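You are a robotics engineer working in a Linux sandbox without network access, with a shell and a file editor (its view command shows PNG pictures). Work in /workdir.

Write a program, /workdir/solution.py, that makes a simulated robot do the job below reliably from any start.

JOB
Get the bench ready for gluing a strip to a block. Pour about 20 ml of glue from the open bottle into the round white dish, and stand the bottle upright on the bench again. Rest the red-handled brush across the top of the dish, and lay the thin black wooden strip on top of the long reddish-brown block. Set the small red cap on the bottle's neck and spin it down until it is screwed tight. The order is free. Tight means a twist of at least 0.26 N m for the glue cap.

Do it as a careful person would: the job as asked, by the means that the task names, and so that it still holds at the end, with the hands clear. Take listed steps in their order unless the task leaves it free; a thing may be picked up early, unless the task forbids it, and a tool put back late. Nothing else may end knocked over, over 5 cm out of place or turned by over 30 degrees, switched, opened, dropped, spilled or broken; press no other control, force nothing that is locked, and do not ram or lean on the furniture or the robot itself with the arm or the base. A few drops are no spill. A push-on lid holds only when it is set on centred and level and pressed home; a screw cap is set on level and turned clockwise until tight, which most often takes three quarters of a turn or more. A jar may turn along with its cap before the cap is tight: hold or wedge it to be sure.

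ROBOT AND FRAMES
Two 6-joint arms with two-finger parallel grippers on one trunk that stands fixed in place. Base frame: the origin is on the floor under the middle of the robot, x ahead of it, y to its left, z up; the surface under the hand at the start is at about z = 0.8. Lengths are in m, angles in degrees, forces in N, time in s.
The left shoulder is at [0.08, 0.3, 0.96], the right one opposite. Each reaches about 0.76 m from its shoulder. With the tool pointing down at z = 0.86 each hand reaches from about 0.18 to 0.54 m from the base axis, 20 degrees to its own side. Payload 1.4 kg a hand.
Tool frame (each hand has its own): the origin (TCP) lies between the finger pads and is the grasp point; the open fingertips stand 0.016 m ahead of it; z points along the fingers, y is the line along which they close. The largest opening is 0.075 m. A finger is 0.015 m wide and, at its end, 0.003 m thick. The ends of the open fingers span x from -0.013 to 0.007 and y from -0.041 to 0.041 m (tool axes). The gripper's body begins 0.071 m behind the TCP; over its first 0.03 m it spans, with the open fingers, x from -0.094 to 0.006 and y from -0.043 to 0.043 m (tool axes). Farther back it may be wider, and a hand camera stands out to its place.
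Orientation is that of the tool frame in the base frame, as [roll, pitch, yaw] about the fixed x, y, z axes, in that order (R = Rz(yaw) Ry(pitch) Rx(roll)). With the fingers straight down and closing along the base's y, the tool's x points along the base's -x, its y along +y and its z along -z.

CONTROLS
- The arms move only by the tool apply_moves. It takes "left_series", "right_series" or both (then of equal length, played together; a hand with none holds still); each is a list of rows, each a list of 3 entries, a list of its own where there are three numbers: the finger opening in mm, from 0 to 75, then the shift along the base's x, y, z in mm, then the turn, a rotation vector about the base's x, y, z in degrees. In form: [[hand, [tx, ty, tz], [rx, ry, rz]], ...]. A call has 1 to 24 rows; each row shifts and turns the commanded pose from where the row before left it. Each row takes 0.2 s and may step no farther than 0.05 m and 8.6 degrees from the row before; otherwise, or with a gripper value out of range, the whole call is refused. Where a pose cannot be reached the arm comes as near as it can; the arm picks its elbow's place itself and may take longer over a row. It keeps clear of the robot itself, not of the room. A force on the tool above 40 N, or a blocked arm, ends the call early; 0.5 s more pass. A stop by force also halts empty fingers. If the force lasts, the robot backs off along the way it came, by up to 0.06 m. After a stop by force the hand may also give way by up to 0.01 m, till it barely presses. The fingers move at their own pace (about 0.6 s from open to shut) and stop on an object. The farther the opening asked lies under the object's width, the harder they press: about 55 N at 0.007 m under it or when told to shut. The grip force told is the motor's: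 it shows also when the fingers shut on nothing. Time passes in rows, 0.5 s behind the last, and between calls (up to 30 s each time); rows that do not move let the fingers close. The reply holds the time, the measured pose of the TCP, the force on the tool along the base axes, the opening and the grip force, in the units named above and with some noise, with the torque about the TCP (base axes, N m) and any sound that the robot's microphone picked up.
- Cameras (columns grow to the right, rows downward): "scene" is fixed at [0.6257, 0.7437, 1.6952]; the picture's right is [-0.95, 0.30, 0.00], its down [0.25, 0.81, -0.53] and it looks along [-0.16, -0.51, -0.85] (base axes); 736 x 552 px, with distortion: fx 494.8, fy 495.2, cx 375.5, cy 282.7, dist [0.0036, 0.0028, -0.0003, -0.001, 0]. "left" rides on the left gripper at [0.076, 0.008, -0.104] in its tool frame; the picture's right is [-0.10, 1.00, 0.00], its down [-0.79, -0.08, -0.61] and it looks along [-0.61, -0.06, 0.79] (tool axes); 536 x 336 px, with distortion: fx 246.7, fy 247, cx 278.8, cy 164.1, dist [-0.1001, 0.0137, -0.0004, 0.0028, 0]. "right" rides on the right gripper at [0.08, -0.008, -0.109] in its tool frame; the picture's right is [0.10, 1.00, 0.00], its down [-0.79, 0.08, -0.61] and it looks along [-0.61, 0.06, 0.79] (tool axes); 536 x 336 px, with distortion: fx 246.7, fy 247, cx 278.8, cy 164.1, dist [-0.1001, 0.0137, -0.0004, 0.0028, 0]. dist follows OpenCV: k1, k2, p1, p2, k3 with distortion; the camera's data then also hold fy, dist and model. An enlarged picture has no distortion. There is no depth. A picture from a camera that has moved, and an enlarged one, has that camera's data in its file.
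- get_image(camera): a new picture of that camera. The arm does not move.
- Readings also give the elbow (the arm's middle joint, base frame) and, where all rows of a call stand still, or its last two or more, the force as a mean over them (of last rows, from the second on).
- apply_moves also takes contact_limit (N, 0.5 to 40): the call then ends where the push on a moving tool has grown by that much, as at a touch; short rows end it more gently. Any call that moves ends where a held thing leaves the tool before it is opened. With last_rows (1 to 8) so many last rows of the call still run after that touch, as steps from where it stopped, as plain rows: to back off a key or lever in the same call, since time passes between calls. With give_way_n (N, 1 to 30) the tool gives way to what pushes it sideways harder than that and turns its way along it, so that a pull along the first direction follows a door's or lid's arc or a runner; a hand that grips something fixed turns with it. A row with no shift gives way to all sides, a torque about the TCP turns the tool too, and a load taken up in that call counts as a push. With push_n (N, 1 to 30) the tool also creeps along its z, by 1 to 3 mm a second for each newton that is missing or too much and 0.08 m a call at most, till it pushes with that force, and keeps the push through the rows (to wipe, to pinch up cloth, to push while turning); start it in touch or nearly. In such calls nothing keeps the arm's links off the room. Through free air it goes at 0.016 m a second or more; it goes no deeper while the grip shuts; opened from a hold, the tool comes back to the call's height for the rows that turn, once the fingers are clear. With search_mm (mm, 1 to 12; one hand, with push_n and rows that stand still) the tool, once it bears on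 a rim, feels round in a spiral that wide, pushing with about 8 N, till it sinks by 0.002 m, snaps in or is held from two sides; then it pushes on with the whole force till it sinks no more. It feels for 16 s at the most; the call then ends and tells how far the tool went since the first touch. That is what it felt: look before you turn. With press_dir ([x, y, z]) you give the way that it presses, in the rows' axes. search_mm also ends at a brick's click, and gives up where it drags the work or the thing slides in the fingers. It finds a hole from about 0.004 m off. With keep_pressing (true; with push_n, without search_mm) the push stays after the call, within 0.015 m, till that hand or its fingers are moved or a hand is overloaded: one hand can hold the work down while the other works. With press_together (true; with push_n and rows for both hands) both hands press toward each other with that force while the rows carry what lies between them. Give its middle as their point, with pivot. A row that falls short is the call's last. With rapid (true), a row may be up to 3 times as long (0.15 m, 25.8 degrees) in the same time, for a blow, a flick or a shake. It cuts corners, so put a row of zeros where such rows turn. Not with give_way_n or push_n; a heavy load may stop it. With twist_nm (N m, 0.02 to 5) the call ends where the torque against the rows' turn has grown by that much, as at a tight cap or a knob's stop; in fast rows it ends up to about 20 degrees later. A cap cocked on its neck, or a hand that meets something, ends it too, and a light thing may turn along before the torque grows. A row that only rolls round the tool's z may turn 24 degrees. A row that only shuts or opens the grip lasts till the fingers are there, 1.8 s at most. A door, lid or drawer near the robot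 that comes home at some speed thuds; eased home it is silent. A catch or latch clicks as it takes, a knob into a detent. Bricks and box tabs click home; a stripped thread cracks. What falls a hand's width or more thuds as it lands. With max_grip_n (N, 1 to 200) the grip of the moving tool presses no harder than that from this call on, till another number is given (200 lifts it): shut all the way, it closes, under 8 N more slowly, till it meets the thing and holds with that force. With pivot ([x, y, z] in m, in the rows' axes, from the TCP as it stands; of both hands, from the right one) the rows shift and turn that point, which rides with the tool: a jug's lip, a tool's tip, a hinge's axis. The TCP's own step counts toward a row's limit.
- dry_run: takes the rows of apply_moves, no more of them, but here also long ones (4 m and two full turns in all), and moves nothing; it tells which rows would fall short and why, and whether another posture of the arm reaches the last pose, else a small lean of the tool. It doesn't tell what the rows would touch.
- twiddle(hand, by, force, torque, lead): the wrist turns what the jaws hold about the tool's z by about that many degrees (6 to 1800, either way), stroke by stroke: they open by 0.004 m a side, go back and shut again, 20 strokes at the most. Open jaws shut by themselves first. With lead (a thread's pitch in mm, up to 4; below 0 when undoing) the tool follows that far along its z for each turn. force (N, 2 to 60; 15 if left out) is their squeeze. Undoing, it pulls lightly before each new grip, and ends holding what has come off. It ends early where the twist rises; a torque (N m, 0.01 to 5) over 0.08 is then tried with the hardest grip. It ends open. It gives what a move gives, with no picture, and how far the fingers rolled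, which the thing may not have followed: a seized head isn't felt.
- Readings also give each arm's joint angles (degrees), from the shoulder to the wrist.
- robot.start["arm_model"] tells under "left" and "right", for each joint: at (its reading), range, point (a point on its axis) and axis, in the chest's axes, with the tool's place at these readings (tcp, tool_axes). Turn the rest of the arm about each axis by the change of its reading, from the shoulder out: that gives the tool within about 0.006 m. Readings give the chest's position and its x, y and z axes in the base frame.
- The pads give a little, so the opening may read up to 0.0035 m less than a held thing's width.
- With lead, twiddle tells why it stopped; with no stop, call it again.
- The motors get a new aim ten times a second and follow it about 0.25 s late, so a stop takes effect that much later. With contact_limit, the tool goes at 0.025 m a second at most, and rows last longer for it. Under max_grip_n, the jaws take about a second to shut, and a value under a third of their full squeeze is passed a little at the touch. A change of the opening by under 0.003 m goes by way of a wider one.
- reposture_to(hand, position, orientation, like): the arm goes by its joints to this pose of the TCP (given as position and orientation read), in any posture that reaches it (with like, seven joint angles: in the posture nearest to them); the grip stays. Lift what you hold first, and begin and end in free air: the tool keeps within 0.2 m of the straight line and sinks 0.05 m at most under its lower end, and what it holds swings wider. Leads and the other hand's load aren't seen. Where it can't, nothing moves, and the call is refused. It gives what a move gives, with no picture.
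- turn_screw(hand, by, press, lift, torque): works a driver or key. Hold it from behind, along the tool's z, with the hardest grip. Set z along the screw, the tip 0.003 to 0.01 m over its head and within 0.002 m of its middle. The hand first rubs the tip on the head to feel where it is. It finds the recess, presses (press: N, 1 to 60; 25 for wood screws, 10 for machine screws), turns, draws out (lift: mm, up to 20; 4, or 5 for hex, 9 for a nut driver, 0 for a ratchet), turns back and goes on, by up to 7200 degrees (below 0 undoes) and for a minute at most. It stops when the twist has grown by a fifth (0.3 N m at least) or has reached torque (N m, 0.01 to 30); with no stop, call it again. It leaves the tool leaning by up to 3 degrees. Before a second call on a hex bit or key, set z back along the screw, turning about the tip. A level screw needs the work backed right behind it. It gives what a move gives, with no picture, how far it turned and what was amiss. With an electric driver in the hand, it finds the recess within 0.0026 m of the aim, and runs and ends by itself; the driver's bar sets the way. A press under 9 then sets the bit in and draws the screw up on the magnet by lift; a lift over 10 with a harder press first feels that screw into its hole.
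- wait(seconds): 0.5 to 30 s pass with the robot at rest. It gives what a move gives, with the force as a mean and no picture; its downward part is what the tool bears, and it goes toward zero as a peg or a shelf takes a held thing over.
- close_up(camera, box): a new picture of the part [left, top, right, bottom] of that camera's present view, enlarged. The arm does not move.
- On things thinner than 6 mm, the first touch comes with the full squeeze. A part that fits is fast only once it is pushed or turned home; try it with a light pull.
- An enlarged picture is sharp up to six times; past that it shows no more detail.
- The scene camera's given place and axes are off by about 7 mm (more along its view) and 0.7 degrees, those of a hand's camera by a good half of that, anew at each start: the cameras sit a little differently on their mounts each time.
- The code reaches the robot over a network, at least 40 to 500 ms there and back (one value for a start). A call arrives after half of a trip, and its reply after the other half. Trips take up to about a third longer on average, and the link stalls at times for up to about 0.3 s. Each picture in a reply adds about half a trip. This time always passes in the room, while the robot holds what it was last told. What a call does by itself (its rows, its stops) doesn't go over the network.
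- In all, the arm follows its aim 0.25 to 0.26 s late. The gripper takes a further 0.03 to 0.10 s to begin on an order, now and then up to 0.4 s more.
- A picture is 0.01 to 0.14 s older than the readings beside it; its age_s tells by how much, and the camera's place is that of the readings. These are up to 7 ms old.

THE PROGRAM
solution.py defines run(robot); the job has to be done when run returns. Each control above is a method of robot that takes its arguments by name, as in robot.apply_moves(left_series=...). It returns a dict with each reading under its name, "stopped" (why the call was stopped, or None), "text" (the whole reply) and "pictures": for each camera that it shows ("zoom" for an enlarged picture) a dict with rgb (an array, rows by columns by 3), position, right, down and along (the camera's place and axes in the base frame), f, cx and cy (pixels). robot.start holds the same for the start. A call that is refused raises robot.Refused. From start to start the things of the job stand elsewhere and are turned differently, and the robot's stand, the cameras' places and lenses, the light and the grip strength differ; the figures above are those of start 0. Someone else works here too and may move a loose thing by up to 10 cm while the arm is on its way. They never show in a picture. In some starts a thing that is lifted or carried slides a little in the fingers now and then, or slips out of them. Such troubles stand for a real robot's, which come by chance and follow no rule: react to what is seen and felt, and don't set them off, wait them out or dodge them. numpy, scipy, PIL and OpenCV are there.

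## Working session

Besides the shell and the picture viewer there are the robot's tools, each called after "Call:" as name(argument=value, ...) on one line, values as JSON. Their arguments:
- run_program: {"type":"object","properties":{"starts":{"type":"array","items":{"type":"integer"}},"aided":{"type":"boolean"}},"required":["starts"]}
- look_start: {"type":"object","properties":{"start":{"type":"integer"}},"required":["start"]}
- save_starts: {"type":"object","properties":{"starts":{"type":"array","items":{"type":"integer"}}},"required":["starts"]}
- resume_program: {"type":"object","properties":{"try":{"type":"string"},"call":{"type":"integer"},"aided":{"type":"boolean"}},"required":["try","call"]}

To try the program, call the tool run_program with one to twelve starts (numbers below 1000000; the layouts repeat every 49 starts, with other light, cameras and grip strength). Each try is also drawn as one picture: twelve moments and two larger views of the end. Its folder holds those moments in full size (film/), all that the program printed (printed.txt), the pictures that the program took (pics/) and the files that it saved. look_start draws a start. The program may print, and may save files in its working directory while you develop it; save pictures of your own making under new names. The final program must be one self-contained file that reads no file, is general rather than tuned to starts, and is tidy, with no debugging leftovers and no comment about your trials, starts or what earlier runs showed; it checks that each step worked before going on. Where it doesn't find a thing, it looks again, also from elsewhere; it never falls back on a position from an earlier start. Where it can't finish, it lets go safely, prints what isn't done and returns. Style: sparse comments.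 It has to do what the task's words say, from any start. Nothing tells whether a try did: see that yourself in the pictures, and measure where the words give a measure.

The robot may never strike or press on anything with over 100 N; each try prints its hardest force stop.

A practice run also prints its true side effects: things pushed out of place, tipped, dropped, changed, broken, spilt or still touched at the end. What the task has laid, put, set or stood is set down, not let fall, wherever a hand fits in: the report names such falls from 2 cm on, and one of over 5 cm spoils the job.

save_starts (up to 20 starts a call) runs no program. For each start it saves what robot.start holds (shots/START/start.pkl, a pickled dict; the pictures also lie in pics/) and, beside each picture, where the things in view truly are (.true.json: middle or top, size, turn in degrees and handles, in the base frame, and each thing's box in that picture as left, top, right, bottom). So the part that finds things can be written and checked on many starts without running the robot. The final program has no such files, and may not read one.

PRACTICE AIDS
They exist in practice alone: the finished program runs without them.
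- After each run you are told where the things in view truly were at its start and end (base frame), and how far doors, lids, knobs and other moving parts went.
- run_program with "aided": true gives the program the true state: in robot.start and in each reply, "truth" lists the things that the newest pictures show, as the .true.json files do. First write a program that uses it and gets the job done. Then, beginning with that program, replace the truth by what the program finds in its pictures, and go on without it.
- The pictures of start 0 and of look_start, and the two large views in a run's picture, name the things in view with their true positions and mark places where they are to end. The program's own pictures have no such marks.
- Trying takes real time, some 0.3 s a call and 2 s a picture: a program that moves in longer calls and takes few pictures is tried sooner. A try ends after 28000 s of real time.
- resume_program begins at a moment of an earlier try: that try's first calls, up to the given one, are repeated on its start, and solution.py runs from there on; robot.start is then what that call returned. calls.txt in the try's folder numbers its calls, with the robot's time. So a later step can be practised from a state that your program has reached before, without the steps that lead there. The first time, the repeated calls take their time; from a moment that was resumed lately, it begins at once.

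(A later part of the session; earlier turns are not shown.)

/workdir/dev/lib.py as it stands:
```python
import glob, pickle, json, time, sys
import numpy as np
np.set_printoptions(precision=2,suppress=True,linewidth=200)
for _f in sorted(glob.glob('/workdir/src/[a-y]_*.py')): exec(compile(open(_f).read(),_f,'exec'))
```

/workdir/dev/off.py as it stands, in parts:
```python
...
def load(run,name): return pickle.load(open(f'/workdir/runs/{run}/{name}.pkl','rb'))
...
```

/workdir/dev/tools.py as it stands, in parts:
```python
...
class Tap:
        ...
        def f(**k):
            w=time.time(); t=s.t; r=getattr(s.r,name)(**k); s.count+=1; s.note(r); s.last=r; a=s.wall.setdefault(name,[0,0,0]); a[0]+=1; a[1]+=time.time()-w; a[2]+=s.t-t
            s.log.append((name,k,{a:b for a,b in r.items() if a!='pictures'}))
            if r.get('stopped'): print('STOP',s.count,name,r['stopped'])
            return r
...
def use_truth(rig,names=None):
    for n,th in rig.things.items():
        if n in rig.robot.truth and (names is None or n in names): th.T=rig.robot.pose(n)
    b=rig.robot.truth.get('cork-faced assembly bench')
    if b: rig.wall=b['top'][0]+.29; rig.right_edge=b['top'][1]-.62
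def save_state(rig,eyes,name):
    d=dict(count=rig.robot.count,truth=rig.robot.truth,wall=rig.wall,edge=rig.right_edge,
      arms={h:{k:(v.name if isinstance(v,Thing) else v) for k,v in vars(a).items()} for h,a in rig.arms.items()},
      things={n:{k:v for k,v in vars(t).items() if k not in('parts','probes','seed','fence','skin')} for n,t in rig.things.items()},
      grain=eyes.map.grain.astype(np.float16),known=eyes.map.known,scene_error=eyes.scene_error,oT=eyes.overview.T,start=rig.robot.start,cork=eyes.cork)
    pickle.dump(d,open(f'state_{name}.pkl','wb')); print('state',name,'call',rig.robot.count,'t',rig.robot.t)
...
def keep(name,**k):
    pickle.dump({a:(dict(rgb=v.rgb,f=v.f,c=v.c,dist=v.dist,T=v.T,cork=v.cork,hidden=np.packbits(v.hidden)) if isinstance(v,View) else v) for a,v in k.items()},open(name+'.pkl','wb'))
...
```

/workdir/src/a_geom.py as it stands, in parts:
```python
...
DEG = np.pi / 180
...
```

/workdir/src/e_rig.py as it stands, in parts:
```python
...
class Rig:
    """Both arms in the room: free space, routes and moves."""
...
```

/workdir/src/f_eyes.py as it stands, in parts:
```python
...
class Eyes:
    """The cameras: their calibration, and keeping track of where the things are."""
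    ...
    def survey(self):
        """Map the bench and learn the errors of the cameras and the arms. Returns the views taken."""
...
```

```bash
cd /workdir; cat src/e_rig.py src/f_eyes.py
```

```text
# ---------------------------------------------------------------- moving

PARK = np.array([15, -45, 118, 55, 0, 0]) * DEG
SURVEY = np.array([[6, 11, 105, 30, 20, -92], [2, 23, 77, 74, -2, -61], [-17, 19, 84, 60, -26, -17],
                   [-10, 25, 74, 61, 14, 29], [-18, 25, 75, 73, -14, 60]]) * DEG


def mirrored(hand, q):
    return q * np.array([SIDE[hand], 1, 1, 1, SIDE[hand], SIDE[hand]])


def joint_path(a, b):
    return np.linspace(a, b, int(abs(b - a).max() / (1.5 * DEG)) + 2)


def pace(hand, path, speed):
    """Postures one row apart, in runs short enough for one call that each ease in and out."""
    T = fk(hand, path)
    distance, angle = gap(T[:-1], T[1:])
    cost = np.max([distance / 0.034, angle / (6 * DEG), abs(np.diff(path, axis=0)).max(1) / (7 * DEG)], 0)
    at = np.r_[0, np.cumsum(cost / speed + 1e-9)]
    calls = int(at[-1] / 20) + 1
    count = int(np.ceil(at[-1] / calls + 0.7))
    share = np.cumsum([min(k + 1, count - k, 2) for k in range(count)], dtype=float)
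    return [np.array([np.interp((k + share / share[-1]) * at[-1] / calls, at, joint) for joint in path.T]).T
            for k in range(calls)]


class Arm:
    """One arm: its readings, what has been learnt about their errors, and what it holds."""

    def __init__(self, hand, start):
        self.hand = hand
        self.offset, self.sag, self.drift = np.zeros(6), np.zeros(6), np.eye(4)
        self.aim = read_pose(start, hand)
        self.mount = inv(self.aim) @ camera_pose(start["pictures"][hand])
        self.opening, self.held, self.hold = 0.075, None, None
        self.update(start)

    def update(self, reply):
        self.reading = read_joints(reply, self.hand)
        self.width = reply[self.hand + "_gripper_width"]
        self.force = np.array(reply.get(self.hand + "_mean force", reply[self.hand + "_ft_force"]))
        self.moment = np.array(reply[self.hand + "_moment"])

    @property
    def q(self):
        return self.reading + self.offset

    @property
    def T(self):
        return fk(self.hand, self.q) @ self.drift

    def posture(self, T):
        return ik(self.hand, T @ inv(self.drift))

    def line(self, A, B):
        distance, angle = gap(A, B)
        return self.posture(blend(A, B, np.linspace(0, 1, int(max(distance / 0.008, angle / (2 * DEG))) + 2)))

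    def friction(self, q):
        reach = np.linalg.norm((links(self.hand, q)[3] - arm_base(self.hand))[:2])
        return np.array([0.15, np.interp(reach, [0.36, 0.52], [0.45, 0.8]), 0.33, 0.2, 0.26, 0.16]) * DEG

    def row(self, T):
        shift, twist = T[:3, 3] - self.aim[:3, 3], rotvec(T[:3, :3] @ self.aim[:3, :3].T)
        share = 1 / max(1, np.linalg.norm(shift) / 0.049, np.linalg.norm(twist) / (8.5 * DEG))
        self.aim = pose(spin(twist * share) @ self.aim[:3, :3], self.aim[:3, 3] + shift * share)
        return [self.opening * 1000, (shift * share * 1000).tolist(), (twist * share / DEG).tolist()]

    def rows(self, postures):
        """Rows through the postures; each joint is led a little to overcome its friction."""
        last, way, rows = self.q, np.zeros(6), []
        for q in postures:
            way, last = np.clip(way + (q - last) / (0.12 * DEG), -1, 1), q
            rows.append(self.row(fk(self.hand, q - self.offset + self.sag + self.friction(q) * way)))
        return rows

    def learn(self, wanted):
        short = wanted - self.q
        self.sag = np.clip(self.sag + short - 0.5 * np.clip(short, -0.4 * DEG, 0.4 * DEG), -5 * DEG, 5 * DEG)

    def lose_aim(self):
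        self.aim = fk(self.hand, self.reading + self.sag)

    def still(self, count):
        return [[self.opening * 1000, [0, 0, 0], [0, 0, 0]] for _ in range(count)]

    def spheres(self, q=None, opening=None):
        opening = max(self.width, self.opening) if opening is None else opening
        return arm_spheres(self.hand, self.q if q is None else q, opening, self.mount[:3, 3])


class Rig:
    """Both arms in the room: free space, routes and moves."""

    def __init__(self, robot):
        self.robot = robot
        self.arms = {hand: Arm(hand, robot.start) for hand in SIDE}
        self.things = make_things()
        self.wall, self.right_edge = 0.76, -0.39
        self.random = np.random.default_rng(0)

    def other(self, arm):
        return self.arms["left" if arm.hand == "right" else "right"]

    def call(self, name, **arguments):
        reply = getattr(self.robot, name)(**arguments)
        for arm in self.arms.values():
            arm.update(reply)
            if arm.held:
                arm.held.T = arm.T @ arm.hold
        return reply

    def play(self, paths, speed=1.0, rest=0, touching=False, **options):
        """Follow one path of postures for each arm; returns why it was stopped, if it was."""
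        runs = {arm: pace(arm.hand, path, speed) for arm, path in paths.items()}
        for k in range(max(map(len, runs.values()))):
            rows = {arm: arm.rows(run[k]) for arm, run in runs.items() if k < len(run)}
            count = min(max(map(len, rows.values())) + rest * all(k + 1 >= len(run) for run in runs.values()), 24)
            reply = self.call("apply_moves", **options, **{
                arm.hand + "_series": series + arm.still(count - len(series)) for arm, series in rows.items()})
            for arm in rows:
                if reply["stopped"]:
                    arm.lose_aim()
                elif not touching:
                    arm.learn(runs[arm][k][-1])
            if reply["stopped"]:
                return reply["stopped"]
        return None

    def slide(self, arm, T, speed=0.6, rest=0, **options):
        path = arm.line(arm.T, T)
        if slack(path).min() < -3 * DEG:
            raise Trouble("a straight move leaves the arm's reach")
        return self.play({arm: path}, speed, rest, **options)

    def settle(self, arm, T, within=0.0015, tries=5):
        for _ in range(tries):
            distance, angle = gap(arm.T, T)
            if distance < within and angle < within * 10:
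                break
            self.slide(arm, T, 0.5, rest=1)

    def fingers(self, arm, opening, **options):
        arm.opening = opening
        return self.call("apply_moves", **{arm.hand + "_series": arm.still(2)}, **options)

    def clearance(self, arm, q, opening=None, load=None, ignore=(), partner=True):
        """Room above the bench and room to everything else, for each posture."""
        centres, radii = arm.spheres(q, opening)
        thing, hold = load or (arm.held, arm.hold)
        if thing:
            skin = thing.skin[::len(thing.skin) // 60 + 1]
            centres = np.concatenate([centres, carry(fk(arm.hand, q) @ hold, skin)], 1)
            radii = np.r_[radii, np.zeros(len(skin))]
        x, y, z = np.moveaxis(centres, -1, 0)
        fixed = np.minimum.reduce([self.wall - x, np.maximum(y - self.right_edge + 0.04, z - 1.08) - 0.01])
        body = np.minimum(np.maximum.reduce([x - 0.16, abs(y) - 0.42, z - 0.9]), np.hypot(x + 0.06, y) - 0.06)
        body[:, (abs(y[0] - 0.3 * SIDE[arm.hand]) < 0.15) & (x[0] < 0.2) & (radii > 0.044)] = 1
        room = np.minimum(fixed, body) - radii
        for other in self.things.values():
            if other.T is not None and other is not thing and other not in ignore:
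                near = np.linalg.norm(centres - other.T[:3, 3], axis=-1) < other.size.max() + radii + 0.05
                room[near] = np.minimum(room[near], other.distance(centres[near]) - np.broadcast_to(radii, near.shape)[near])
        if partner:
            theirs, sizes = self.other(arm).spheres()
            for centre, size in list(zip(theirs, sizes))[:-40:5] + list(zip(theirs, sizes))[-40:]:
                if abs(centres - centre).max(-1).min() < 0.13:
                    room = np.minimum(room, np.linalg.norm(centres - centre, axis=-1) - radii - size - 0.008)
        return (z - radii).min(1) - BENCH, np.minimum(room.min(1), 0.05)

    def passable(self, arm, path, margin, ignore=()):
        if slack(path).min() < min(1.5 * DEG, slack(path[0]), slack(path[-1])) - 0.5 * DEG:
            return False
        T = fk(arm.hand, path)
        if arm.held and arm.held.name == "bottle" and lean(T @ arm.hold).max() > max(lean(T[0] @ arm.hold), 15 * DEG) + DEG:
            return False
        distance, angle = gap(T[:-1], T[1:])
        run = np.r_[0, np.cumsum(distance + 0.05 * angle)]
        for room, need in zip(self.clearance(arm, path, ignore=ignore), (0.012, margin)):
            if (room < np.minimum(need, np.minimum(room[0] + 0.15 * run, room[-1] + 0.15 * (run[-1] - run))) - 0.002).any():
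                return False
        return True

    def routes(self, arm, goal):
        start = arm.q
        A, B = (fk(arm.hand, q) @ arm.drift for q in (start, goal))
        upright = arm.held and arm.held.name == "bottle"

        def link(a, b):
            return arm.line(*(fk(arm.hand, q) @ arm.drift for q in (a, b))) if upright else joint_path(a, b)
        yield link(start, goal)
        yield arm.line(A, B)
        for height, back in [(0.85, 0), (0.875, 0), (0.91, 0), (0.91, 0.05), (0.96, 0), (0.96, 0.06), (1.02, 0.04)]:
            ends = []
            for T in (A, B):
                inward = unit((arm_base(arm.hand) - T[:3, 3]) * [1, 1, 0])
                ends.append(arm.line(T, shifted(T, UP * max(height - T[2, 3], 0) + back * inward)))
            yield np.vstack([ends[0], link(ends[0][-1], ends[1][-1]), ends[1][::-1]])
        for _ in range(150):
            vias = []
            for T in (A, B):
                R = rz(self.random.normal(0, 0.3)) @ T[:3, :3]
                vias.append(arm.posture(pose(R, T[:3, 3] + self.random.normal([-0.03, 0, 0.06], 0.06))))
            if self.random.random() < 0.3 and not upright:
                vias.insert(1, mirrored(arm.hand, SURVEY[2] + self.random.normal(0, 0.25, 6)))
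            if slack(np.array(vias)).min() > 2 * DEG:
                stops = [start] + vias + [goal]
                yield np.vstack([link(a, b) for a, b in zip(stops, stops[1:])])

    def travel(self, arm, goal, speed=1.0, rest=1, ignore=()):
        """Go to a pose or a posture by a free route."""
        goal = arm.posture(goal) if goal.shape == (4, 4) else goal
        for margin in (0.022, 0.008):
            for path in self.routes(arm, goal):
                if self.passable(arm, path, margin, ignore):
                    stopped = self.play({arm: path}, speed if margin > 0.01 else 0.5 * speed, rest)
                    if stopped:
                        raise Trouble(f"the {arm.hand} arm was stopped: {stopped}")
                    return
        raise Trouble(f"no free route for the {arm.hand} arm")

    def park(self, arm):
        goal = mirrored(arm.hand, PARK)
        if abs(arm.q - goal).max() > 8 * DEG:
            arm.drift = np.eye(4)
            self.travel(arm, goal, rest=0)


# ---------------------------------------------------------------- seeing

class Eyes:
    """The cameras: their calibration, and keeping track of where the things are."""

    def __init__(self, rig):
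        self.rig, self.map = rig, BenchMap()
        self.overview = View(rig.robot.start["pictures"]["scene"], camera_pose(rig.robot.start["pictures"]["scene"]))
        self.scene_error = np.eye(4)
        self.given, self.cork = {}, {}

    def mask(self, view, own=None):
        """Hide what the arms cover."""
        hidden = np.zeros(view.shape, np.uint8)
        for arm in self.rig.arms.values():
            parts = gripper_parts(arm.width)
            if arm is own:
                tool = view.T @ inv(arm.mount)
                hidden |= grow(fill(view.shape, [view.project(carry(tool, part)) for part in parts]), 1.5 * view.f[0] / 250)
                continue
            pad = 0.004 if self.cork else 0.03
            if ((carry(arm.T, np.vstack(parts)) - view.T[:3, 3]) @ view.T[:3, 2]).min() > 0.03:
                hidden |= grow(fill(view.shape, [view.project(carry(arm.T, part)) for part in parts]),
                               min(pad * view.scale(arm.T[:3, 3]), 30))
            for centre, radius in zip(*arm.spheres()):
                uv = view.project(centre)
                if radius and (centre - view.T[:3, 3]) @ view.T[:3, 2] > 0.05 and abs(uv).max() < 3000:
                    cv2.circle(hidden, tuple(int(x) for x in uv), int((radius + pad) * view.scale(centre)), 1, -1)
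        view.hidden = hidden > 0
        return view

    def scene(self, box):
        picture = self.rig.robot.close_up(camera="scene", box=[int(x) for x in box])["pictures"]["zoom"]
        return self.mask(View(picture, self.scene_error @ camera_pose(picture), self.overview.cork))

    def look(self, arm, locate=True):
        """A picture from the hand; the cork in it tells where the hand really is."""
        picture = self.rig.robot.get_image(camera=arm.hand)["pictures"][arm.hand]
        view = self.mask(View(picture, arm.T @ arm.mount), arm)
        self.given[arm.hand], self.cork[arm.hand] = camera_pose(picture), view.cork
        if locate and self.map.locate(view, 9):
            drift = inv(fk(arm.hand, arm.q)) @ view.T @ inv(arm.mount)
            distance, angle = gap(drift, np.eye(4))
            if distance < 0.008 and angle < 2 * DEG:
                arm.drift = drift
                if arm.held:
                    arm.held.T = arm.T @ arm.hold
            view.T = arm.T @ arm.mount
        return view

    def zoom(self, arm, view, points, least=70):
        """An enlarged part of the hand's view that holds these points."""
        uv = view.project(points)
        size = np.array(view.shape[::-1])
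        half = size * max((np.ptp(uv, axis=0) / size).max(), least / size[0]) / 2
        half *= min(1, (size / 2 / half).min())
        middle = np.clip((uv.min(0) + uv.max(0)) / 2, half, size - half)
        box = np.r_[middle - half, middle + half].round().astype(int).tolist()
        picture = self.rig.robot.close_up(camera=arm.hand, box=box)["pictures"]["zoom"]
        given = camera_pose(picture)
        T = arm.T @ arm.mount @ pose(self.given[arm.hand][:3, :3].T @ given[:3, :3])
        return self.mask(View(picture, T, view.cork), arm)

    def tiles(self):
        x, y = mesh(np.linspace(0.25, 0.78, 24), np.linspace(-0.52, 0.6, 48))
        uv = self.overview.project(np.c_[x, y, np.full(len(x), BENCH)])
        uv = uv[self.overview.inside(uv)]
        size = np.array(self.overview.shape[::-1])
        step = size / np.clip(1150 / self.overview.scale(np.array([0.5, 0, BENCH])), 2, 3.6)
        while len(uv) > 15 and len(corners := np.clip(uv[::3, None] - step * [[0, 0], [0, 1], [1, 0], [1, 1]], 0, size - step).reshape(-1, 2)):
            covered = (abs(uv - (corners + step / 2)[:, None]) <= step / 2 + 0.1).all(-1)
            outer = 1 + np.linalg.norm(uv - uv.mean(0), axis=1) ** 3
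            best = np.argmax(covered @ outer)
            yield np.r_[corners[best], corners[best] + step]
            uv = uv[~covered[best]]

    def calibrate(self, shots, tips):
        """Fit the scene camera's error, the joints' offsets and the hand cameras' mounts."""
        arms, scene = list(self.rig.arms.values()), self.overview.T
        mounts = [arm.mount for arm in arms]
        ends = np.array([TIP * [1, side, 1] + [0, side * 0.0375, 0] for side in (-1, 1)])
        arm_spread = np.r_[np.array([1.2, 0.7, 1, 1.8, 2.2, 2.2]) * DEG, 0.004, 0.004, 0.008, [1.2 * DEG] * 3]
        spread = np.r_[0.01, 0.01, 0.02, [DEG] * 3, arm_spread, arm_spread, np.tile([0.0007] * 3 + [0.12 * DEG] * 3, len(shots))]

        def camera(x, k):
            arm, reading = shots[k][:2]
            own = x[6 + 12 * arms.index(arm):][:12]
            return fk(arm.hand, reading + own[:6]) @ mounts[arms.index(arm)] @ nudge(own[6:]) @ nudge(x[30 + 6 * k:][:6])

        def misfit(x):
            errors = [x / spread]
            for k, (_, _, _, found) in enumerate(shots):
                if found:
                    rays, points = (a[::len(a) // 25 + 1] for a in found)
                    there = on_plane(scene @ nudge(x[:6]), (points - scene[:3, 3]) @ scene[:3, :3])
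                    errors.append((on_plane(camera(x, k), rays) - there)[:, :2].ravel() / 0.0003)
            for k, arm in enumerate(arms):
                if tips[arm] is not None:
                    local = carry(inv(mounts[k] @ nudge(x[12 + 12 * k:][:6])), ends)
                    errors.append((local[:, :2] / local[:, 2:] - tips[arm][:, :2]).ravel() / 0.0015)
            return np.concatenate(errors)

        x = least_squares(misfit, np.zeros(len(spread)), x_scale=spread, loss="soft_l1", f_scale=2.5, max_nfev=15).x
        self.scene_error = scene @ nudge(x[:6]) @ inv(scene)
        self.overview.T = scene @ nudge(x[:6])
        for k, arm in enumerate(arms):
            arm.offset, arm.mount = x[6 + 12 * k:][:6], mounts[k] @ nudge(x[12 + 12 * k:][:6])
        for k, (_, _, view, _) in enumerate(shots):
            view.T = camera(x, k)

    def survey(self):
        """Map the bench and learn the errors of the cameras and the arms. Returns the views taken."""
        rig, arms = self.rig, list(self.rig.arms.values())
        rig.play({arm: np.vstack([lift := arm.line(arm.T, shifted(arm.T, 0.1 * UP)), joint_path(lift[-1], mirrored(arm.hand, PARK))])
                  for arm in arms})
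        tiles = [self.scene(box) for box in self.tiles()]
        for view in tiles:
            self.map.add(view, 2.0)
        shots, masks = [], []
        for q in SURVEY:
            rig.play({arm: joint_path(arm.q, mirrored(arm.hand, q)) for arm in arms}, rest=2)
            for arm in arms:
                view = self.look(arm, locate=False)
                self.cork.clear()
                shots.append((arm, arm.reading, view, self.map.locate(view, 60)))
                masks.append([other.reading for other in arms])
        tips = {}
        for arm in arms:
            views = [view for owner, _, view, _ in shots if owner is arm]
            lens = View(rig.robot.start["pictures"][arm.hand], arm.mount)
            found = find_fingertips(views, lens.project([TIP * [1, side, 1] + [0, side * 0.0375, 0] for side in (-1, 1)]))
            tips[arm] = None if found is None else lens.rays(found)
        self.calibrate(shots, tips)
        self.debug = shots, tips, tiles
        self.map = BenchMap()
        for view in tiles:
            view.T = self.scene_error @ view.T
            self.map.add(view, 2.0)
        now = [arm.reading for arm in arms]
        self.cork["known"] = True
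        for (arm, _, view, _), readings in zip(shots, masks):
            arms[0].reading, arms[1].reading = readings
            self.map.add(self.mask(view, arm), 0.45)
        arms[0].reading, arms[1].reading = now
        return tiles + [view for _, _, view, _ in shots]
```

```bash
cd /workdir; cat dev/tools.py dev/off.py dev/x7.py dev/build.sh dev/sheet.py
```

```text
import pickle, time, os
np.set_printoptions(precision=2,suppress=True,linewidth=200)
NM={'glue bottle':'bottle','glue dish':'dish','glue brush':'brush','ebony strip':'strip','mahogany block':'block','glue cap':'cap','felt buffing block':'felt'}
class Tap:
    def __init__(s,robot,count=0):
        s.r=robot; s.start=robot.start; s.Refused=robot.Refused; s.count=count; s.truth={}; s.log=[]; s.t=0; s.wall={}; s.note(robot.start)
    def note(s,r):
        s.t=r.get('time_s',s.t)
        for t in r.get('truth',[]) or []:
            s.truth[NM.get(t['name'],t['name'])]=t
    def __getattr__(s,name):
        def f(**k):
            w=time.time(); t=s.t; r=getattr(s.r,name)(**k); s.count+=1; s.note(r); s.last=r; a=s.wall.setdefault(name,[0,0,0]); a[0]+=1; a[1]+=time.time()-w; a[2]+=s.t-t
            s.log.append((name,k,{a:b for a,b in r.items() if a!='pictures'}))
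            if r.get('stopped'): print('STOP',s.count,name,r['stopped'])
            return r
        return f
    def pose(s,n):
        t=s.truth[n]; return standing(t['centre'][0],t['centre'][1],t['yaw']*DEG,t['foot_top_z'][0])
def use_truth(rig,names=None):
    for n,th in rig.things.items():
        if n in rig.robot.truth and (names is None or n in names): th.T=rig.robot.pose(n)
    b=rig.robot.truth.get('cork-faced assembly bench')
    if b: rig.wall=b['top'][0]+.29; rig.right_edge=b['top'][1]-.62
def save_state(rig,eyes,name):
    d=dict(count=rig.robot.count,truth=rig.robot.truth,wall=rig.wall,edge=rig.right_edge,
      arms={h:{k:(v.name if isinstance(v,Thing) else v) for k,v in vars(a).items()} for h,a in rig.arms.items()},
      things={n:{k:v for k,v in vars(t).items() if k not in('parts','probes','seed','fence','skin')} for n,t in rig.things.items()},
      grain=eyes.map.grain.astype(np.float16),known=eyes.map.known,scene_error=eyes.scene_error,oT=eyes.overview.T,start=rig.robot.start,cork=eyes.cork)
    pickle.dump(d,open(f'state_{name}.pkl','wb')); print('state',name,'call',rig.robot.count,'t',rig.robot.t)
def load_state(robot,path):
    d=pickle.load(open(path,'rb')); tap=Tap(robot,d['count']); tap.truth={**d['truth'],**tap.truth}; tap.start=d['start']
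    rig=Rig(tap); eyes=Eyes(rig); rig.wall,rig.right_edge=d['wall'],d['edge']
    for n,t in d['things'].items(): vars(rig.things[n]).update(t)
    for h,a in d['arms'].items():
        vars(rig.arms[h]).update(a); rig.arms[h].held=rig.things[a['held']] if a['held'] else None
    eyes.map.grain=d['grain'].astype(np.float32); eyes.map.known=d['known']; eyes.scene_error=d['scene_error']; eyes.overview.T=d['oT']; eyes.cork=d['cork']
    return rig,eyes
def keep(name,**k):
    pickle.dump({a:(dict(rgb=v.rgb,f=v.f,c=v.c,dist=v.dist,T=v.T,cork=v.cork,hidden=np.packbits(v.hidden)) if isinstance(v,View) else v) for a,v in k.items()},open(name+'.pkl','wb'))
def pour_poses(lip,psi,sigma,theta):
    R=rz(psi)@ry(theta); return pose(R@rz(sigma),lip-(R@np.array([.011,0,.114])))
def ring(T,r,z): return carry(T,lathe((r,z[0]),(r,z[1])))
def extra(r): return [l for l in r['text'].split('\n') if not l.startswith(('left_','right_','chest','time_s','left joints','right joints'))]
from lib import *
exec(open('/workdir/dev/tools.py').read())
class Fake:
    Refused=Exception
    def __init__(s,start): s.start=start
def truth_of(S):
    out={}
    for f in glob.glob(f'/workdir/shots/{S}/pics/000_*.true.json'):
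        for t in json.load(open(f))['things']: out[NM.get(t['name'],t['name'])]=t
    return out
def world(S):
    st=pickle.load(open(f'/workdir/shots/{S}/start.pkl','rb')); tap=Tap(Fake(st)); tap.truth=truth_of(S); rig=Rig(tap); use_truth(rig)
    for a in rig.arms.values(): a.reading=mirrored(a.hand,PARK)
    return rig
def loadview(run,name,key):
    d=pickle.load(open(f'/workdir/runs/{run}/{name}.pkl','rb'))[key]
    v=View(dict(rgb=d['rgb'],f=d['f'][0],fy=d['f'][1],cx=d['c'][0]+.5,cy=d['c'][1]+.5,dist=d['dist']),d['T'],d['cork'])
    v.hidden=np.unpackbits(d['hidden'])[:v.shape[0]*v.shape[1]].reshape(v.shape)>0; return v
def load(run,name): return pickle.load(open(f'/workdir/runs/{run}/{name}.pkl','rb'))
def outline(im,view,th,T,c=(0,255,255),s=1):
    for _,part in th.parts:
        cv2.polylines(im,[np.round((cv2.convexHull(view.project(carry(T,part)).astype(np.float32))+.5)*s*8-4).astype(np.int32)],True,c,1,cv2.LINE_AA,3)
def circle(im,view,T,r,z,c=(0,255,255),s=1):
    uv=view.project(carry(T,lathe((r,z),count=60)))
    for u in (uv+.5)*s-.5: cv2.circle(im,tuple(np.round(u*8).astype(int).tolist()),6,c,-1,cv2.LINE_AA,3)
def big(view,s=2): return cv2.resize(view.rgb,None,fx=s,fy=s,interpolation=cv2.INTER_CUBIC)
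def show(ims,cols=2,name='/tmp/v.png'):
    h=max(i.shape[0] for i in ims); w=max(i.shape[1] for i in ims); ims=[np.pad(i,((0,h-i.shape[0]),(0,w-i.shape[1]),(0,0))) for i in ims]
    while len(ims)%cols: ims.append(ims[0]*0)
    cv2.imwrite(name,np.vstack([np.hstack(ims[i:i+cols]) for i in range(0,len(ims),cols)])[...,::-1])
def run(robot):
    rig,eyes=load_state(robot,'/workdir/runs/007_start1/state_survey.pkl'); tap=rig.robot
    L,R=rig.arms['left'],rig.arms['right']; b,d=rig.things['bottle'],rig.things['dish']
    for a in (L,R): a.lose_aim()
    rig.park(L)
    def grasp(): return pose(rz(160*DEG),b.T[:3,3])@pose(pointing(0,-55*DEG),[-.002,0,.057])
    G=grasp(); P=shifted(G,-.05*G[:3,2]); rig.travel(R,P); v=eyes.look(R); keep('pre',v=v)
    b.T=shifted(b.T,[.002,-.001,0]); G=grasp()
    rig.slide(R,shifted(G,-.02*G[:3,2]),.5); rig.slide(R,G,.4,rest=1); rig.settle(R,G); v=eyes.look(R); keep('at',v=v,z=eyes.zoom(R,v,ring(b.T,30,(60,114)))); rig.settle(R,G)
    r=rig.fingers(R,0,max_grip_n=40); print(R.width,r['right_gripper_force']); R.held,R.hold=b,inv(R.T)@b.T
    rig.slide(R,shifted(R.T,[0,0,.035]),.2,rest=2); v=eyes.look(R); keep('lift',v=v,hold=R.hold,mount=R.mount,z=eyes.zoom(R,v,ring(b.T,30,(60,114)))); print(R.width,v.located,R.drift[:3,3]*1000,rotvec(R.drift[:3,:3])/DEG,R.force,tap.truth['bottle'],b.T[:3,3]*1000)
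    save_state(rig,eyes,'held')
    if R.width<.05: return
    lip=d.T[:3,3]+[.003,-.002,.082]; best=None; th=np.arange(58,101,7)*DEG
    for psi,sg in zip(*mesh(np.arange(0,360,10)*DEG,np.arange(0,360,10)*DEG)):
        T=pour_poses(lip,psi,sg,th)@inv(R.hold); q=R.posture(T); s=slack(q).min()
        if s<5*DEG: continue
        fl,room=rig.clearance(R,q)
        if fl.min()<.008 or room.min()<.005: continue
        m=(T[3]@R.mount)[2,3]+min(s/DEG,12)/300
        if best is None or m>best[0]: best=m,psi,sg,q,fl,room
    m,psi,sg,q,fl,room=best; print(m,psi/DEG,sg/DEG,q[[0,-1]]/DEG,fl*1000,room*1000)
    at=lambda t:pour_poses(lip,psi,sg,t*DEG)@inv(R.hold)
    b.name='x'; rig.travel(R,shifted(at(62),[0,0,.015]),.5); b.name='bottle'; rig.slide(R,at(70),.4,rest=2)
    v=eyes.look(R); print(R.width,v.located,R.drift[:3,3]*1000,lean(b.T)/DEG,tap.truth['bottle'],b.T[:3,3]+.057*b.T[:3,2]); keep('r0',v=v,d=eyes.zoom(R,v,ring(d.T,38,(0,35))),b=b.T)
    keep('plan',lip=lip,psi=psi,sg=sg); save_state(rig,eyes,'ready'); print(tap.wall)
    if R.width<.05 or abs(tap.truth['bottle']['tilt']-70)>4: return
    for k,t in enumerate([77,80,82,83,84,85,86,86,87,87,88,88,89,89]):
        rig.slide(R,at(t),.3,rest=1); z=eyes.zoom(R,v,ring(d.T,38,(0,35))); keep(f'p{k}',z=z,t=tap.t,tilt=lean(b.T)/DEG,b=b.T)
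        print(k,t,tap.t,round(lean(b.T)/DEG,1),tap.truth['bottle'].get('tilt'),R.force,extra(tap.log[-2][2]),round(tap.wall['apply_moves'][1]))
    rig.slide(R,at(70),.6,rest=1); keep('e0',z=eyes.zoom(R,v,ring(d.T,38,(0,35)))); rig.call('wait',seconds=2); v=eyes.look(R); keep('e1',v=v,z=eyes.zoom(R,v,ring(d.T,38,(0,35))))
    save_state(rig,eyes,'poured'); print(tap.wall)
    for k,(dx,dz) in enumerate([(.03,0),(.05,.02)]):
        rig.slide(R,shifted(at(65),[-dx*np.cos(psi),-dx*np.sin(psi),dz+.01]),.4,rest=2); v=eyes.look(R); keep(f'f{k}',v=v,z=eyes.zoom(R,v,ring(d.T,38,(0,35))))
    print(tap.truth['dish'],tap.truth['bottle']); print(tap.wall)
#!/bin/bash
# build.sh [experiment]: solution.py = src parts (+ dev tools + experiment)
cd /workdir
if [ -z "$1" ]; then cat src/[a-z]_*.py > solution.py; else cat src/[a-y]_*.py dev/tools.py dev/$1.py > solution.py; fi
python -m py_compile solution.py && wc -l solution.py
import sys,pickle,cv2,numpy as np
# sheet.py run cols name:key ...
run,cols=sys.argv[1],int(sys.argv[2]); ims=[]
for a in sys.argv[3:]:
    n,k=a.split(':'); im=pickle.load(open(f'/workdir/runs/{run}/{n}.pkl','rb'))[k]['rgb']; im=cv2.resize(im,(536,336),interpolation=cv2.INTER_AREA)
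    cv2.putText(im,a,(4,14),0,.5,(255,255,0),1); ims.append(im)
while len(ims)%cols: ims.append(ims[0]*0)
cv2.imwrite('/tmp/v.png',np.vstack([np.hstack(ims[i:i+cols]) for i in range(0,len(ims),cols)])[...,::-1])
```

View /workdir/start0/pics/000_scene.png

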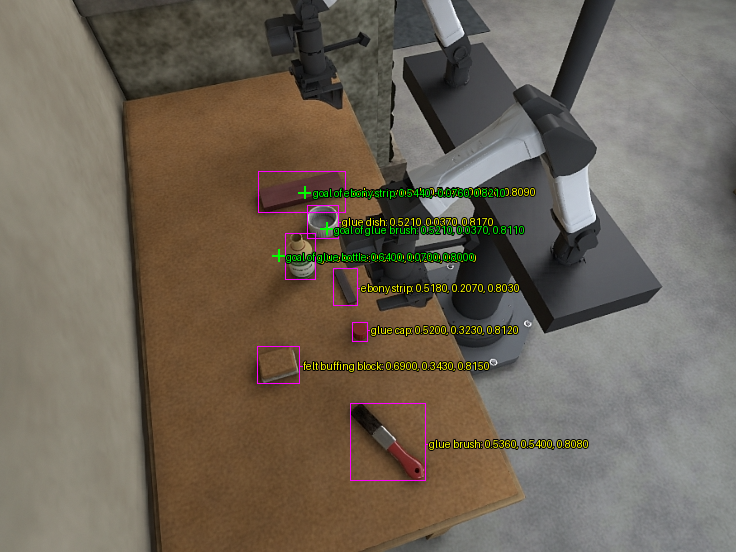

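```bash
cd /workdir; python -c "
import json
for t in json.load(open('shots/0/pics/000_scene.true.json'))['things']: print(t)
"; ls runs; ls runs/007_start1 runs/013_start1; cat dev/lib.py; cat dev/det1.py; cat dev/t2.py; cat dev/t5.py; cat dev/x1.py
```

```text
{'name': 'glue bottle', 'centre': [0.593, 0.138, 0.857], 'size': [0.053, 0.053, 0.114], 'yaw': 177.0, 'tilt': 0, 'foot_top_z': [0.8, 0.914], 'box': [285, 233, 315, 279]}
{'name': 'glue dish', 'centre': [0.521, 0.037, 0.817], 'size': [0.07, 0.068, 0.035], 'yaw': 127.0, 'tilt': 0, 'foot_top_z': [0.8, 0.835], 'box': [307, 205, 338, 238]}
{'name': 'cork-faced assembly bench', 'top': [0.64, 0.07, 0.8], 'size': [0.58, 1.24], 'yaw': -180.0}
{'name': 'glue brush', 'centre': [0.536, 0.54, 0.808], 'size': [0.165, 0.03, 0.016], 'yaw': -64.0, 'tilt': 0, 'foot_top_z': [0.8, 0.816], 'handles': [[0.514, 0.584, 0.808]], 'box': [350, 403, 425, 480]}
{'name': 'ebony strip', 'centre': [0.518, 0.207, 0.803], 'size': [0.089, 0.02, 0.007], 'yaw': -85.0, 'tilt': 0, 'foot_top_z': [0.8, 0.807], 'box': [333, 268, 357, 305]}
{'name': 'mahogany block', 'centre': [0.544, -0.076, 0.809], 'size': [0.195, 0.06, 0.018], 'yaw': 1.0, 'tilt': 0, 'foot_top_z': [0.8, 0.818], 'box': [258, 171, 345, 212]}
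{'name': 'glue cap', 'centre': [0.52, 0.323, 0.812], 'size': [0.029, 0.029, 0.024], 'yaw': -180.0, 'tilt': 0, 'foot_top_z': [0.8, 0.824], 'box': [352, 322, 367, 341]}
{'name': 'felt buffing block', 'centre': [0.69, 0.343, 0.815], 'size': [0.07, 0.05, 0.03], 'yaw': -180.0, 'tilt': 0, 'foot_top_z': [0.8, 0.83], 'box': [257, 346, 299, 383]}
002_start1
004_start0
005_start0
005_start1
006_start0
007_start0
007_start1
007_start2
007_start3
008_start0
009_start1
010_start1
011_start1
011_start2
012_start1
013_start1
runs/007_start1:
calls.txt
film.png
printed.txt
solution.py
state_survey.pkl
view00.pkl
view01.pkl
view02.pkl
view03.pkl
view04.pkl
view05.pkl
view06.pkl
view07.pkl
view08.pkl
view09.pkl
view10.pkl
view11.pkl
view12.pkl
view13.pkl
view14.pkl

runs/013_start1:
at.pkl
calls.txt
e0.pkl
e1.pkl
f0.pkl
f1.pkl
film
film.png
lift.pkl
p0.pkl
p1.pkl
p10.pkl
p11.pkl
p12.pkl
p13.pkl
p2.pkl
p3.pkl
p4.pkl
p5.pkl
p6.pkl
p7.pkl
p8.pkl
p9.pkl
pics
plan.pkl
pre.pkl
printed.txt
r0.pkl
solution.py
state_held.pkl
state_poured.pkl
state_ready.pkl
import glob, pickle, json, time, sys
import numpy as np
np.set_printoptions(precision=2,suppress=True,linewidth=200)
for _f in sorted(glob.glob('/workdir/src/[a-y]_*.py')): exec(compile(open(_f).read(),_f,'exec'))
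from lib import *
NM={'glue bottle':'bottle','glue dish':'dish','glue brush':'brush','ebony strip':'strip','mahogany block':'block','glue cap':'cap','felt buffing block':'felt'}
def truthposes(tr): return {NM[t['name']]:standing(t['centre'][0],t['centre'][1],t['yaw']*DEG,t['foot_top_z'][0]) for t in tr if t['name'] in NM}
def draw(im,view,th,T,c=(0,255,255),s=1):
    for _,part in th.parts:
        cv2.polylines(im,[np.round((cv2.convexHull(view.project(carry(T,part)).astype(np.float32))+.5)*s*8-4).astype(np.int32)],True,c,1,cv2.LINE_AA,3)
if __name__=='__main__':
  things=make_things()
  for run in sys.argv[1:]:
    st,log=pickle.load(open(f'/workdir/runs/{run}/log.pkl','rb')); TR=truthposes(st['truth'])
    S,out=pickle.load(open(f'ba_{run}.pkl','rb'))
    pics=[r['pictures'][k['camera']] for n,k,r,l,c in log if n=='get_image' and k['camera']!='scene']
    views={h:[View(p,o['T']) for p,o in zip(pics,out) if o['h']==h] for h in SIDE}
    R={n:[] for n in things}; tm={n:0 for n in things}
    for h in SIDE:
        o=[o for o in out if o['h']==h][0]; mount=inv(o['E'])@o['C']; v=View(pics[0],mount)
        tp=np.array([TIP*[1,s,1]+[0,s*.0375,0] for s in(-1,1)])
        exp=v.project(tp)
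        for k in range(0,20,5):
            tips=find_fingertips(views[h][k:k+4],exp); print(h,'exp',exp.ravel(),'tips',None if tips is None else tips.ravel())
        rays=v.rays(tips); s=least_squares(lambda x:np.r_[((lambda L:L[:,:2]/L[:,2:])(carry(inv(mount@nudge(x)),tp))-rays[:,:2]).ravel()*1000,x[3:]*100],np.zeros(6),x_scale=.01)
        print('   mount',s.x[:3]*1000,s.x[3:]/DEG); v.T=mount@nudge(s.x)
        hid=grow(fill(v.shape,[v.project(p) for p in gripper_parts(.075)]),3)
        for k,w in enumerate(views[h][:14]):
            w.hidden=hid; im=w.rgb.copy(); im[hid&~grow(hid,-1)]=(0,0,255)
            for n,th in things.items():
                t=time.time(); f=th.find(w); tm[n]+=time.time()-t
                sh=th.score(w,TR[n][None])[1][0]
                if f: draw(im,w,th,f[0]); R[n].append([*(f[0][:2,3]-TR[n][:2,3])*1000,0 if th.round else ((heading(f[0])-heading(TR[n])+th.symmetry/2)%th.symmetry-th.symmetry/2)/DEG,f[1],sh])
                elif sh>.8: print('   miss',h,k,n,round(sh,2),np.linalg.norm(w.T[:3,3]-TR[n][:3,3]).round(2))
            cv2.imwrite(f'/tmp/det_{run}_{h}{k}.png',im[...,::-1])
    for n in things:
        r=np.array(R[n])
        if len(r): 
            e=np.linalg.norm(r[:,:2]-np.median(r[:,:2],0),axis=1); print(n,len(r),'med',np.median(r,0),'mad',np.median(abs(r-np.median(r,0)),0),'bad',r[e>5][:,[0,1,3,4]].round(2).tolist(),'t',round(tm[n]/28,2))
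from off import *
def pour_poses(lip,psi,sigma,theta):
    R=rz(psi)@ry(theta); return pose(R@rz(sigma),lip-(R@np.array([.011,0,.114])))
TH=np.array([65,82,100])*DEG
for S in range(40):
    rig=world(S); b,d=rig.things['bottle'],rig.things['dish']; line=f'{S:2d} b {b.T[:2,3]} d {d.T[:2,3]}'
    for h,a in rig.arms.items():
        line+=' | '+h[0]
        for t in (-62,-50,-35,-15):
            hh=.062 if t>-60 else .066
            G=pose(pointing(0,t*DEG),[0,0,hh]); hold=inv(G)
            az=np.arange(0,360,5)*DEG; T=pose(rz(az),b.T[:3,3])@G; q=ik(h,T); q=q[(slack(q)>4*DEG)&(slack(ik(h,T@pose(p=[0,0,-.04])))>2*DEG)]
            g=0
            if len(q): fl,room=rig.clearance(a,q,ignore=[b],partner=False); g=((fl>.004)&(room>.008)).sum()
            psi,sg=mesh(np.arange(0,360,10)*DEG,np.arange(0,360,15)*DEG); lip=d.T[:3,3]+[0,0,.08]
            T=pour_poses(lip,psi[:,None],sg[:,None],TH)@G; q=ik(h,T); ok=slack(q).min(1)>4*DEG
            n=0;nv=0
            if ok.any():
                q,T=q[ok],T[ok]; fl,room=rig.clearance(a,q.reshape(-1,6),.053,load=(b,hold),partner=False); good=(fl.reshape(-1,3).min(1)>.008)&(room.reshape(-1,3).min(1)>.005)
                n=good.sum()
                C=T[:,1]@a.mount; far=d.T[:3,3]+.027*unit((d.T[:3,3]-C[:,:3,3])*[1,1,0])+[0,0,.008]
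                loc=carry(inv(C),far[:,None])[:,0]; xy=loc[:,:2]/loc[:,2:]; vis=(loc[:,2]>0)&(abs(xy[:,0])<1.0)&(abs(xy[:,1])<.55)
                seg=far[:,None]+np.linspace(0,1,20)[:,None]*(C[:,None,:3,3]-far[:,None]); lb=carry(inv(T[:,1]@hold),seg)
                occ=b.distance(lb.reshape(-1,3),np.eye(4)).reshape(-1,20).min(1)
                nv=(good&vis&(occ>.006)).sum()
            line+=f'  {g:2d}/{n:3d}/{nv:2d}'
    print(line)
from off import *
d=make_things()['dish']; ims=[]
for run,n,k,xy in [('013_start1','r0','d',(.639,-.141)),('013_start1','e1','z',(.639,-.141)),('009_start1','r0','d',(.639,-.141)),('013_start1','p9','z',(.639,-.141)),('008_start0','end','z',(.528,.051)),('013_start1','f0','z',(.639,-.141))]:
    v=loadview(run,n,k); T0=standing(*xy); T,s=d.refine([v],lambda x:shifted(T0,[x[0],x[1],x[2]]),[.02,.02,.001],(.008,.004,.002,.001)); print(n,T[:3,3]*1000,s,v.T[:3,3]-T[:3,3],v.f)
    im=big(v,1.7); 
    circle(im,v,T,34.5,33,s=1.7); circle(im,v,T,29.5,35,(255,0,0),s=1.7); circle(im,v,T,26,4,(0,0,255),s=1.7); ims.append(im)
show(ims)
def run(robot):
    tap=Tap(robot); rig=Rig(tap); eyes=Eyes(rig); t0=time.process_time()
    views=eyes.survey(); shots,tips,tiles=eyes.debug
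    print('cpu',time.process_time()-t0,'tiles',len(tiles),'located',[0 if f is None else len(f[0]) for _,_,_,f in shots],'tips',[t is not None for t in tips.values()])
    for h,a in rig.arms.items(): print(h,a.offset/DEG,a.mount[:3,3]*1000)
    for k,v in enumerate(views): keep(f'view{k:02d}',v=v)
    use_truth(rig); save_state(rig,eyes,'survey')
    for h,a in rig.arms.items():
        rig.park(rig.other(a))
        best=None
        for x,y in zip(*mesh(np.arange(.36,.53,.02),np.arange(.05,.33,.02)*SIDE[h])):
            T=pose(pointing(0,0),[x,y,.83]); q=a.posture(T)
            if slack(q)<5*DEG or x<rig.wall-.55: continue
            c=rig.clearance(a,q[None])[1][0]
            if best is None or c>best[0]: best=c,T
        T=best[1]; rig.fingers(a,0.004); rig.travel(a,T); rig.settle(a,T); v=eyes.look(a); print(h,'drift',v.located,a.drift[:3,3]*1000,rotvec(a.drift[:3,:3])/DEG)
        rig.settle(a,T); print('err',(a.T-T)[:3,3]*1000)
        rig.slide(a,shifted(T,[0,0,-.008]),.2,rest=2); out=[]
        for k in range(9):
            rig.call('apply_moves',**{h+'_series':[[4,[0,0,-1.5],[0,0,0]]]+a.still(3)}); out.append([(a.T[2,3]-.8)*1000,a.force[2]])
        print(np.array(out).T); v=eyes.look(a); print('touch',v.located,(a.T[2,3]-.8)*1000,a.drift[:3,3]*1000)
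        rig.slide(a,shifted(T,[0,0,.02])); rig.fingers(a,.075)
```

```bash
cd /workdir; df -h . | tail -1; cat > dev/x8.py <<'E'
def run(robot):
    tap=Tap(robot); rig=Rig(tap); eyes=Eyes(rig); t0=time.process_time()
    views=eyes.survey(); shots,tips,tiles=eyes.debug
    print('cpu',time.process_time()-t0,'tiles',len(tiles),'located',[0 if f is None else len(f[0]) for _,_,_,f in shots],'tips',[t is not None for t in tips.values()])
    for h,a in rig.arms.items(): print(h,a.offset/DEG,a.mount[:3,3]*1000)
    for k,v in enumerate(views): keep(f'view{k:02d}',v=v)
    use_truth(rig); save_state(rig,eyes,'survey')
E
dev/build.sh x8
```

```text
/dev/vda        252G  1.8G   80G   3% /
1096 solution.py
```

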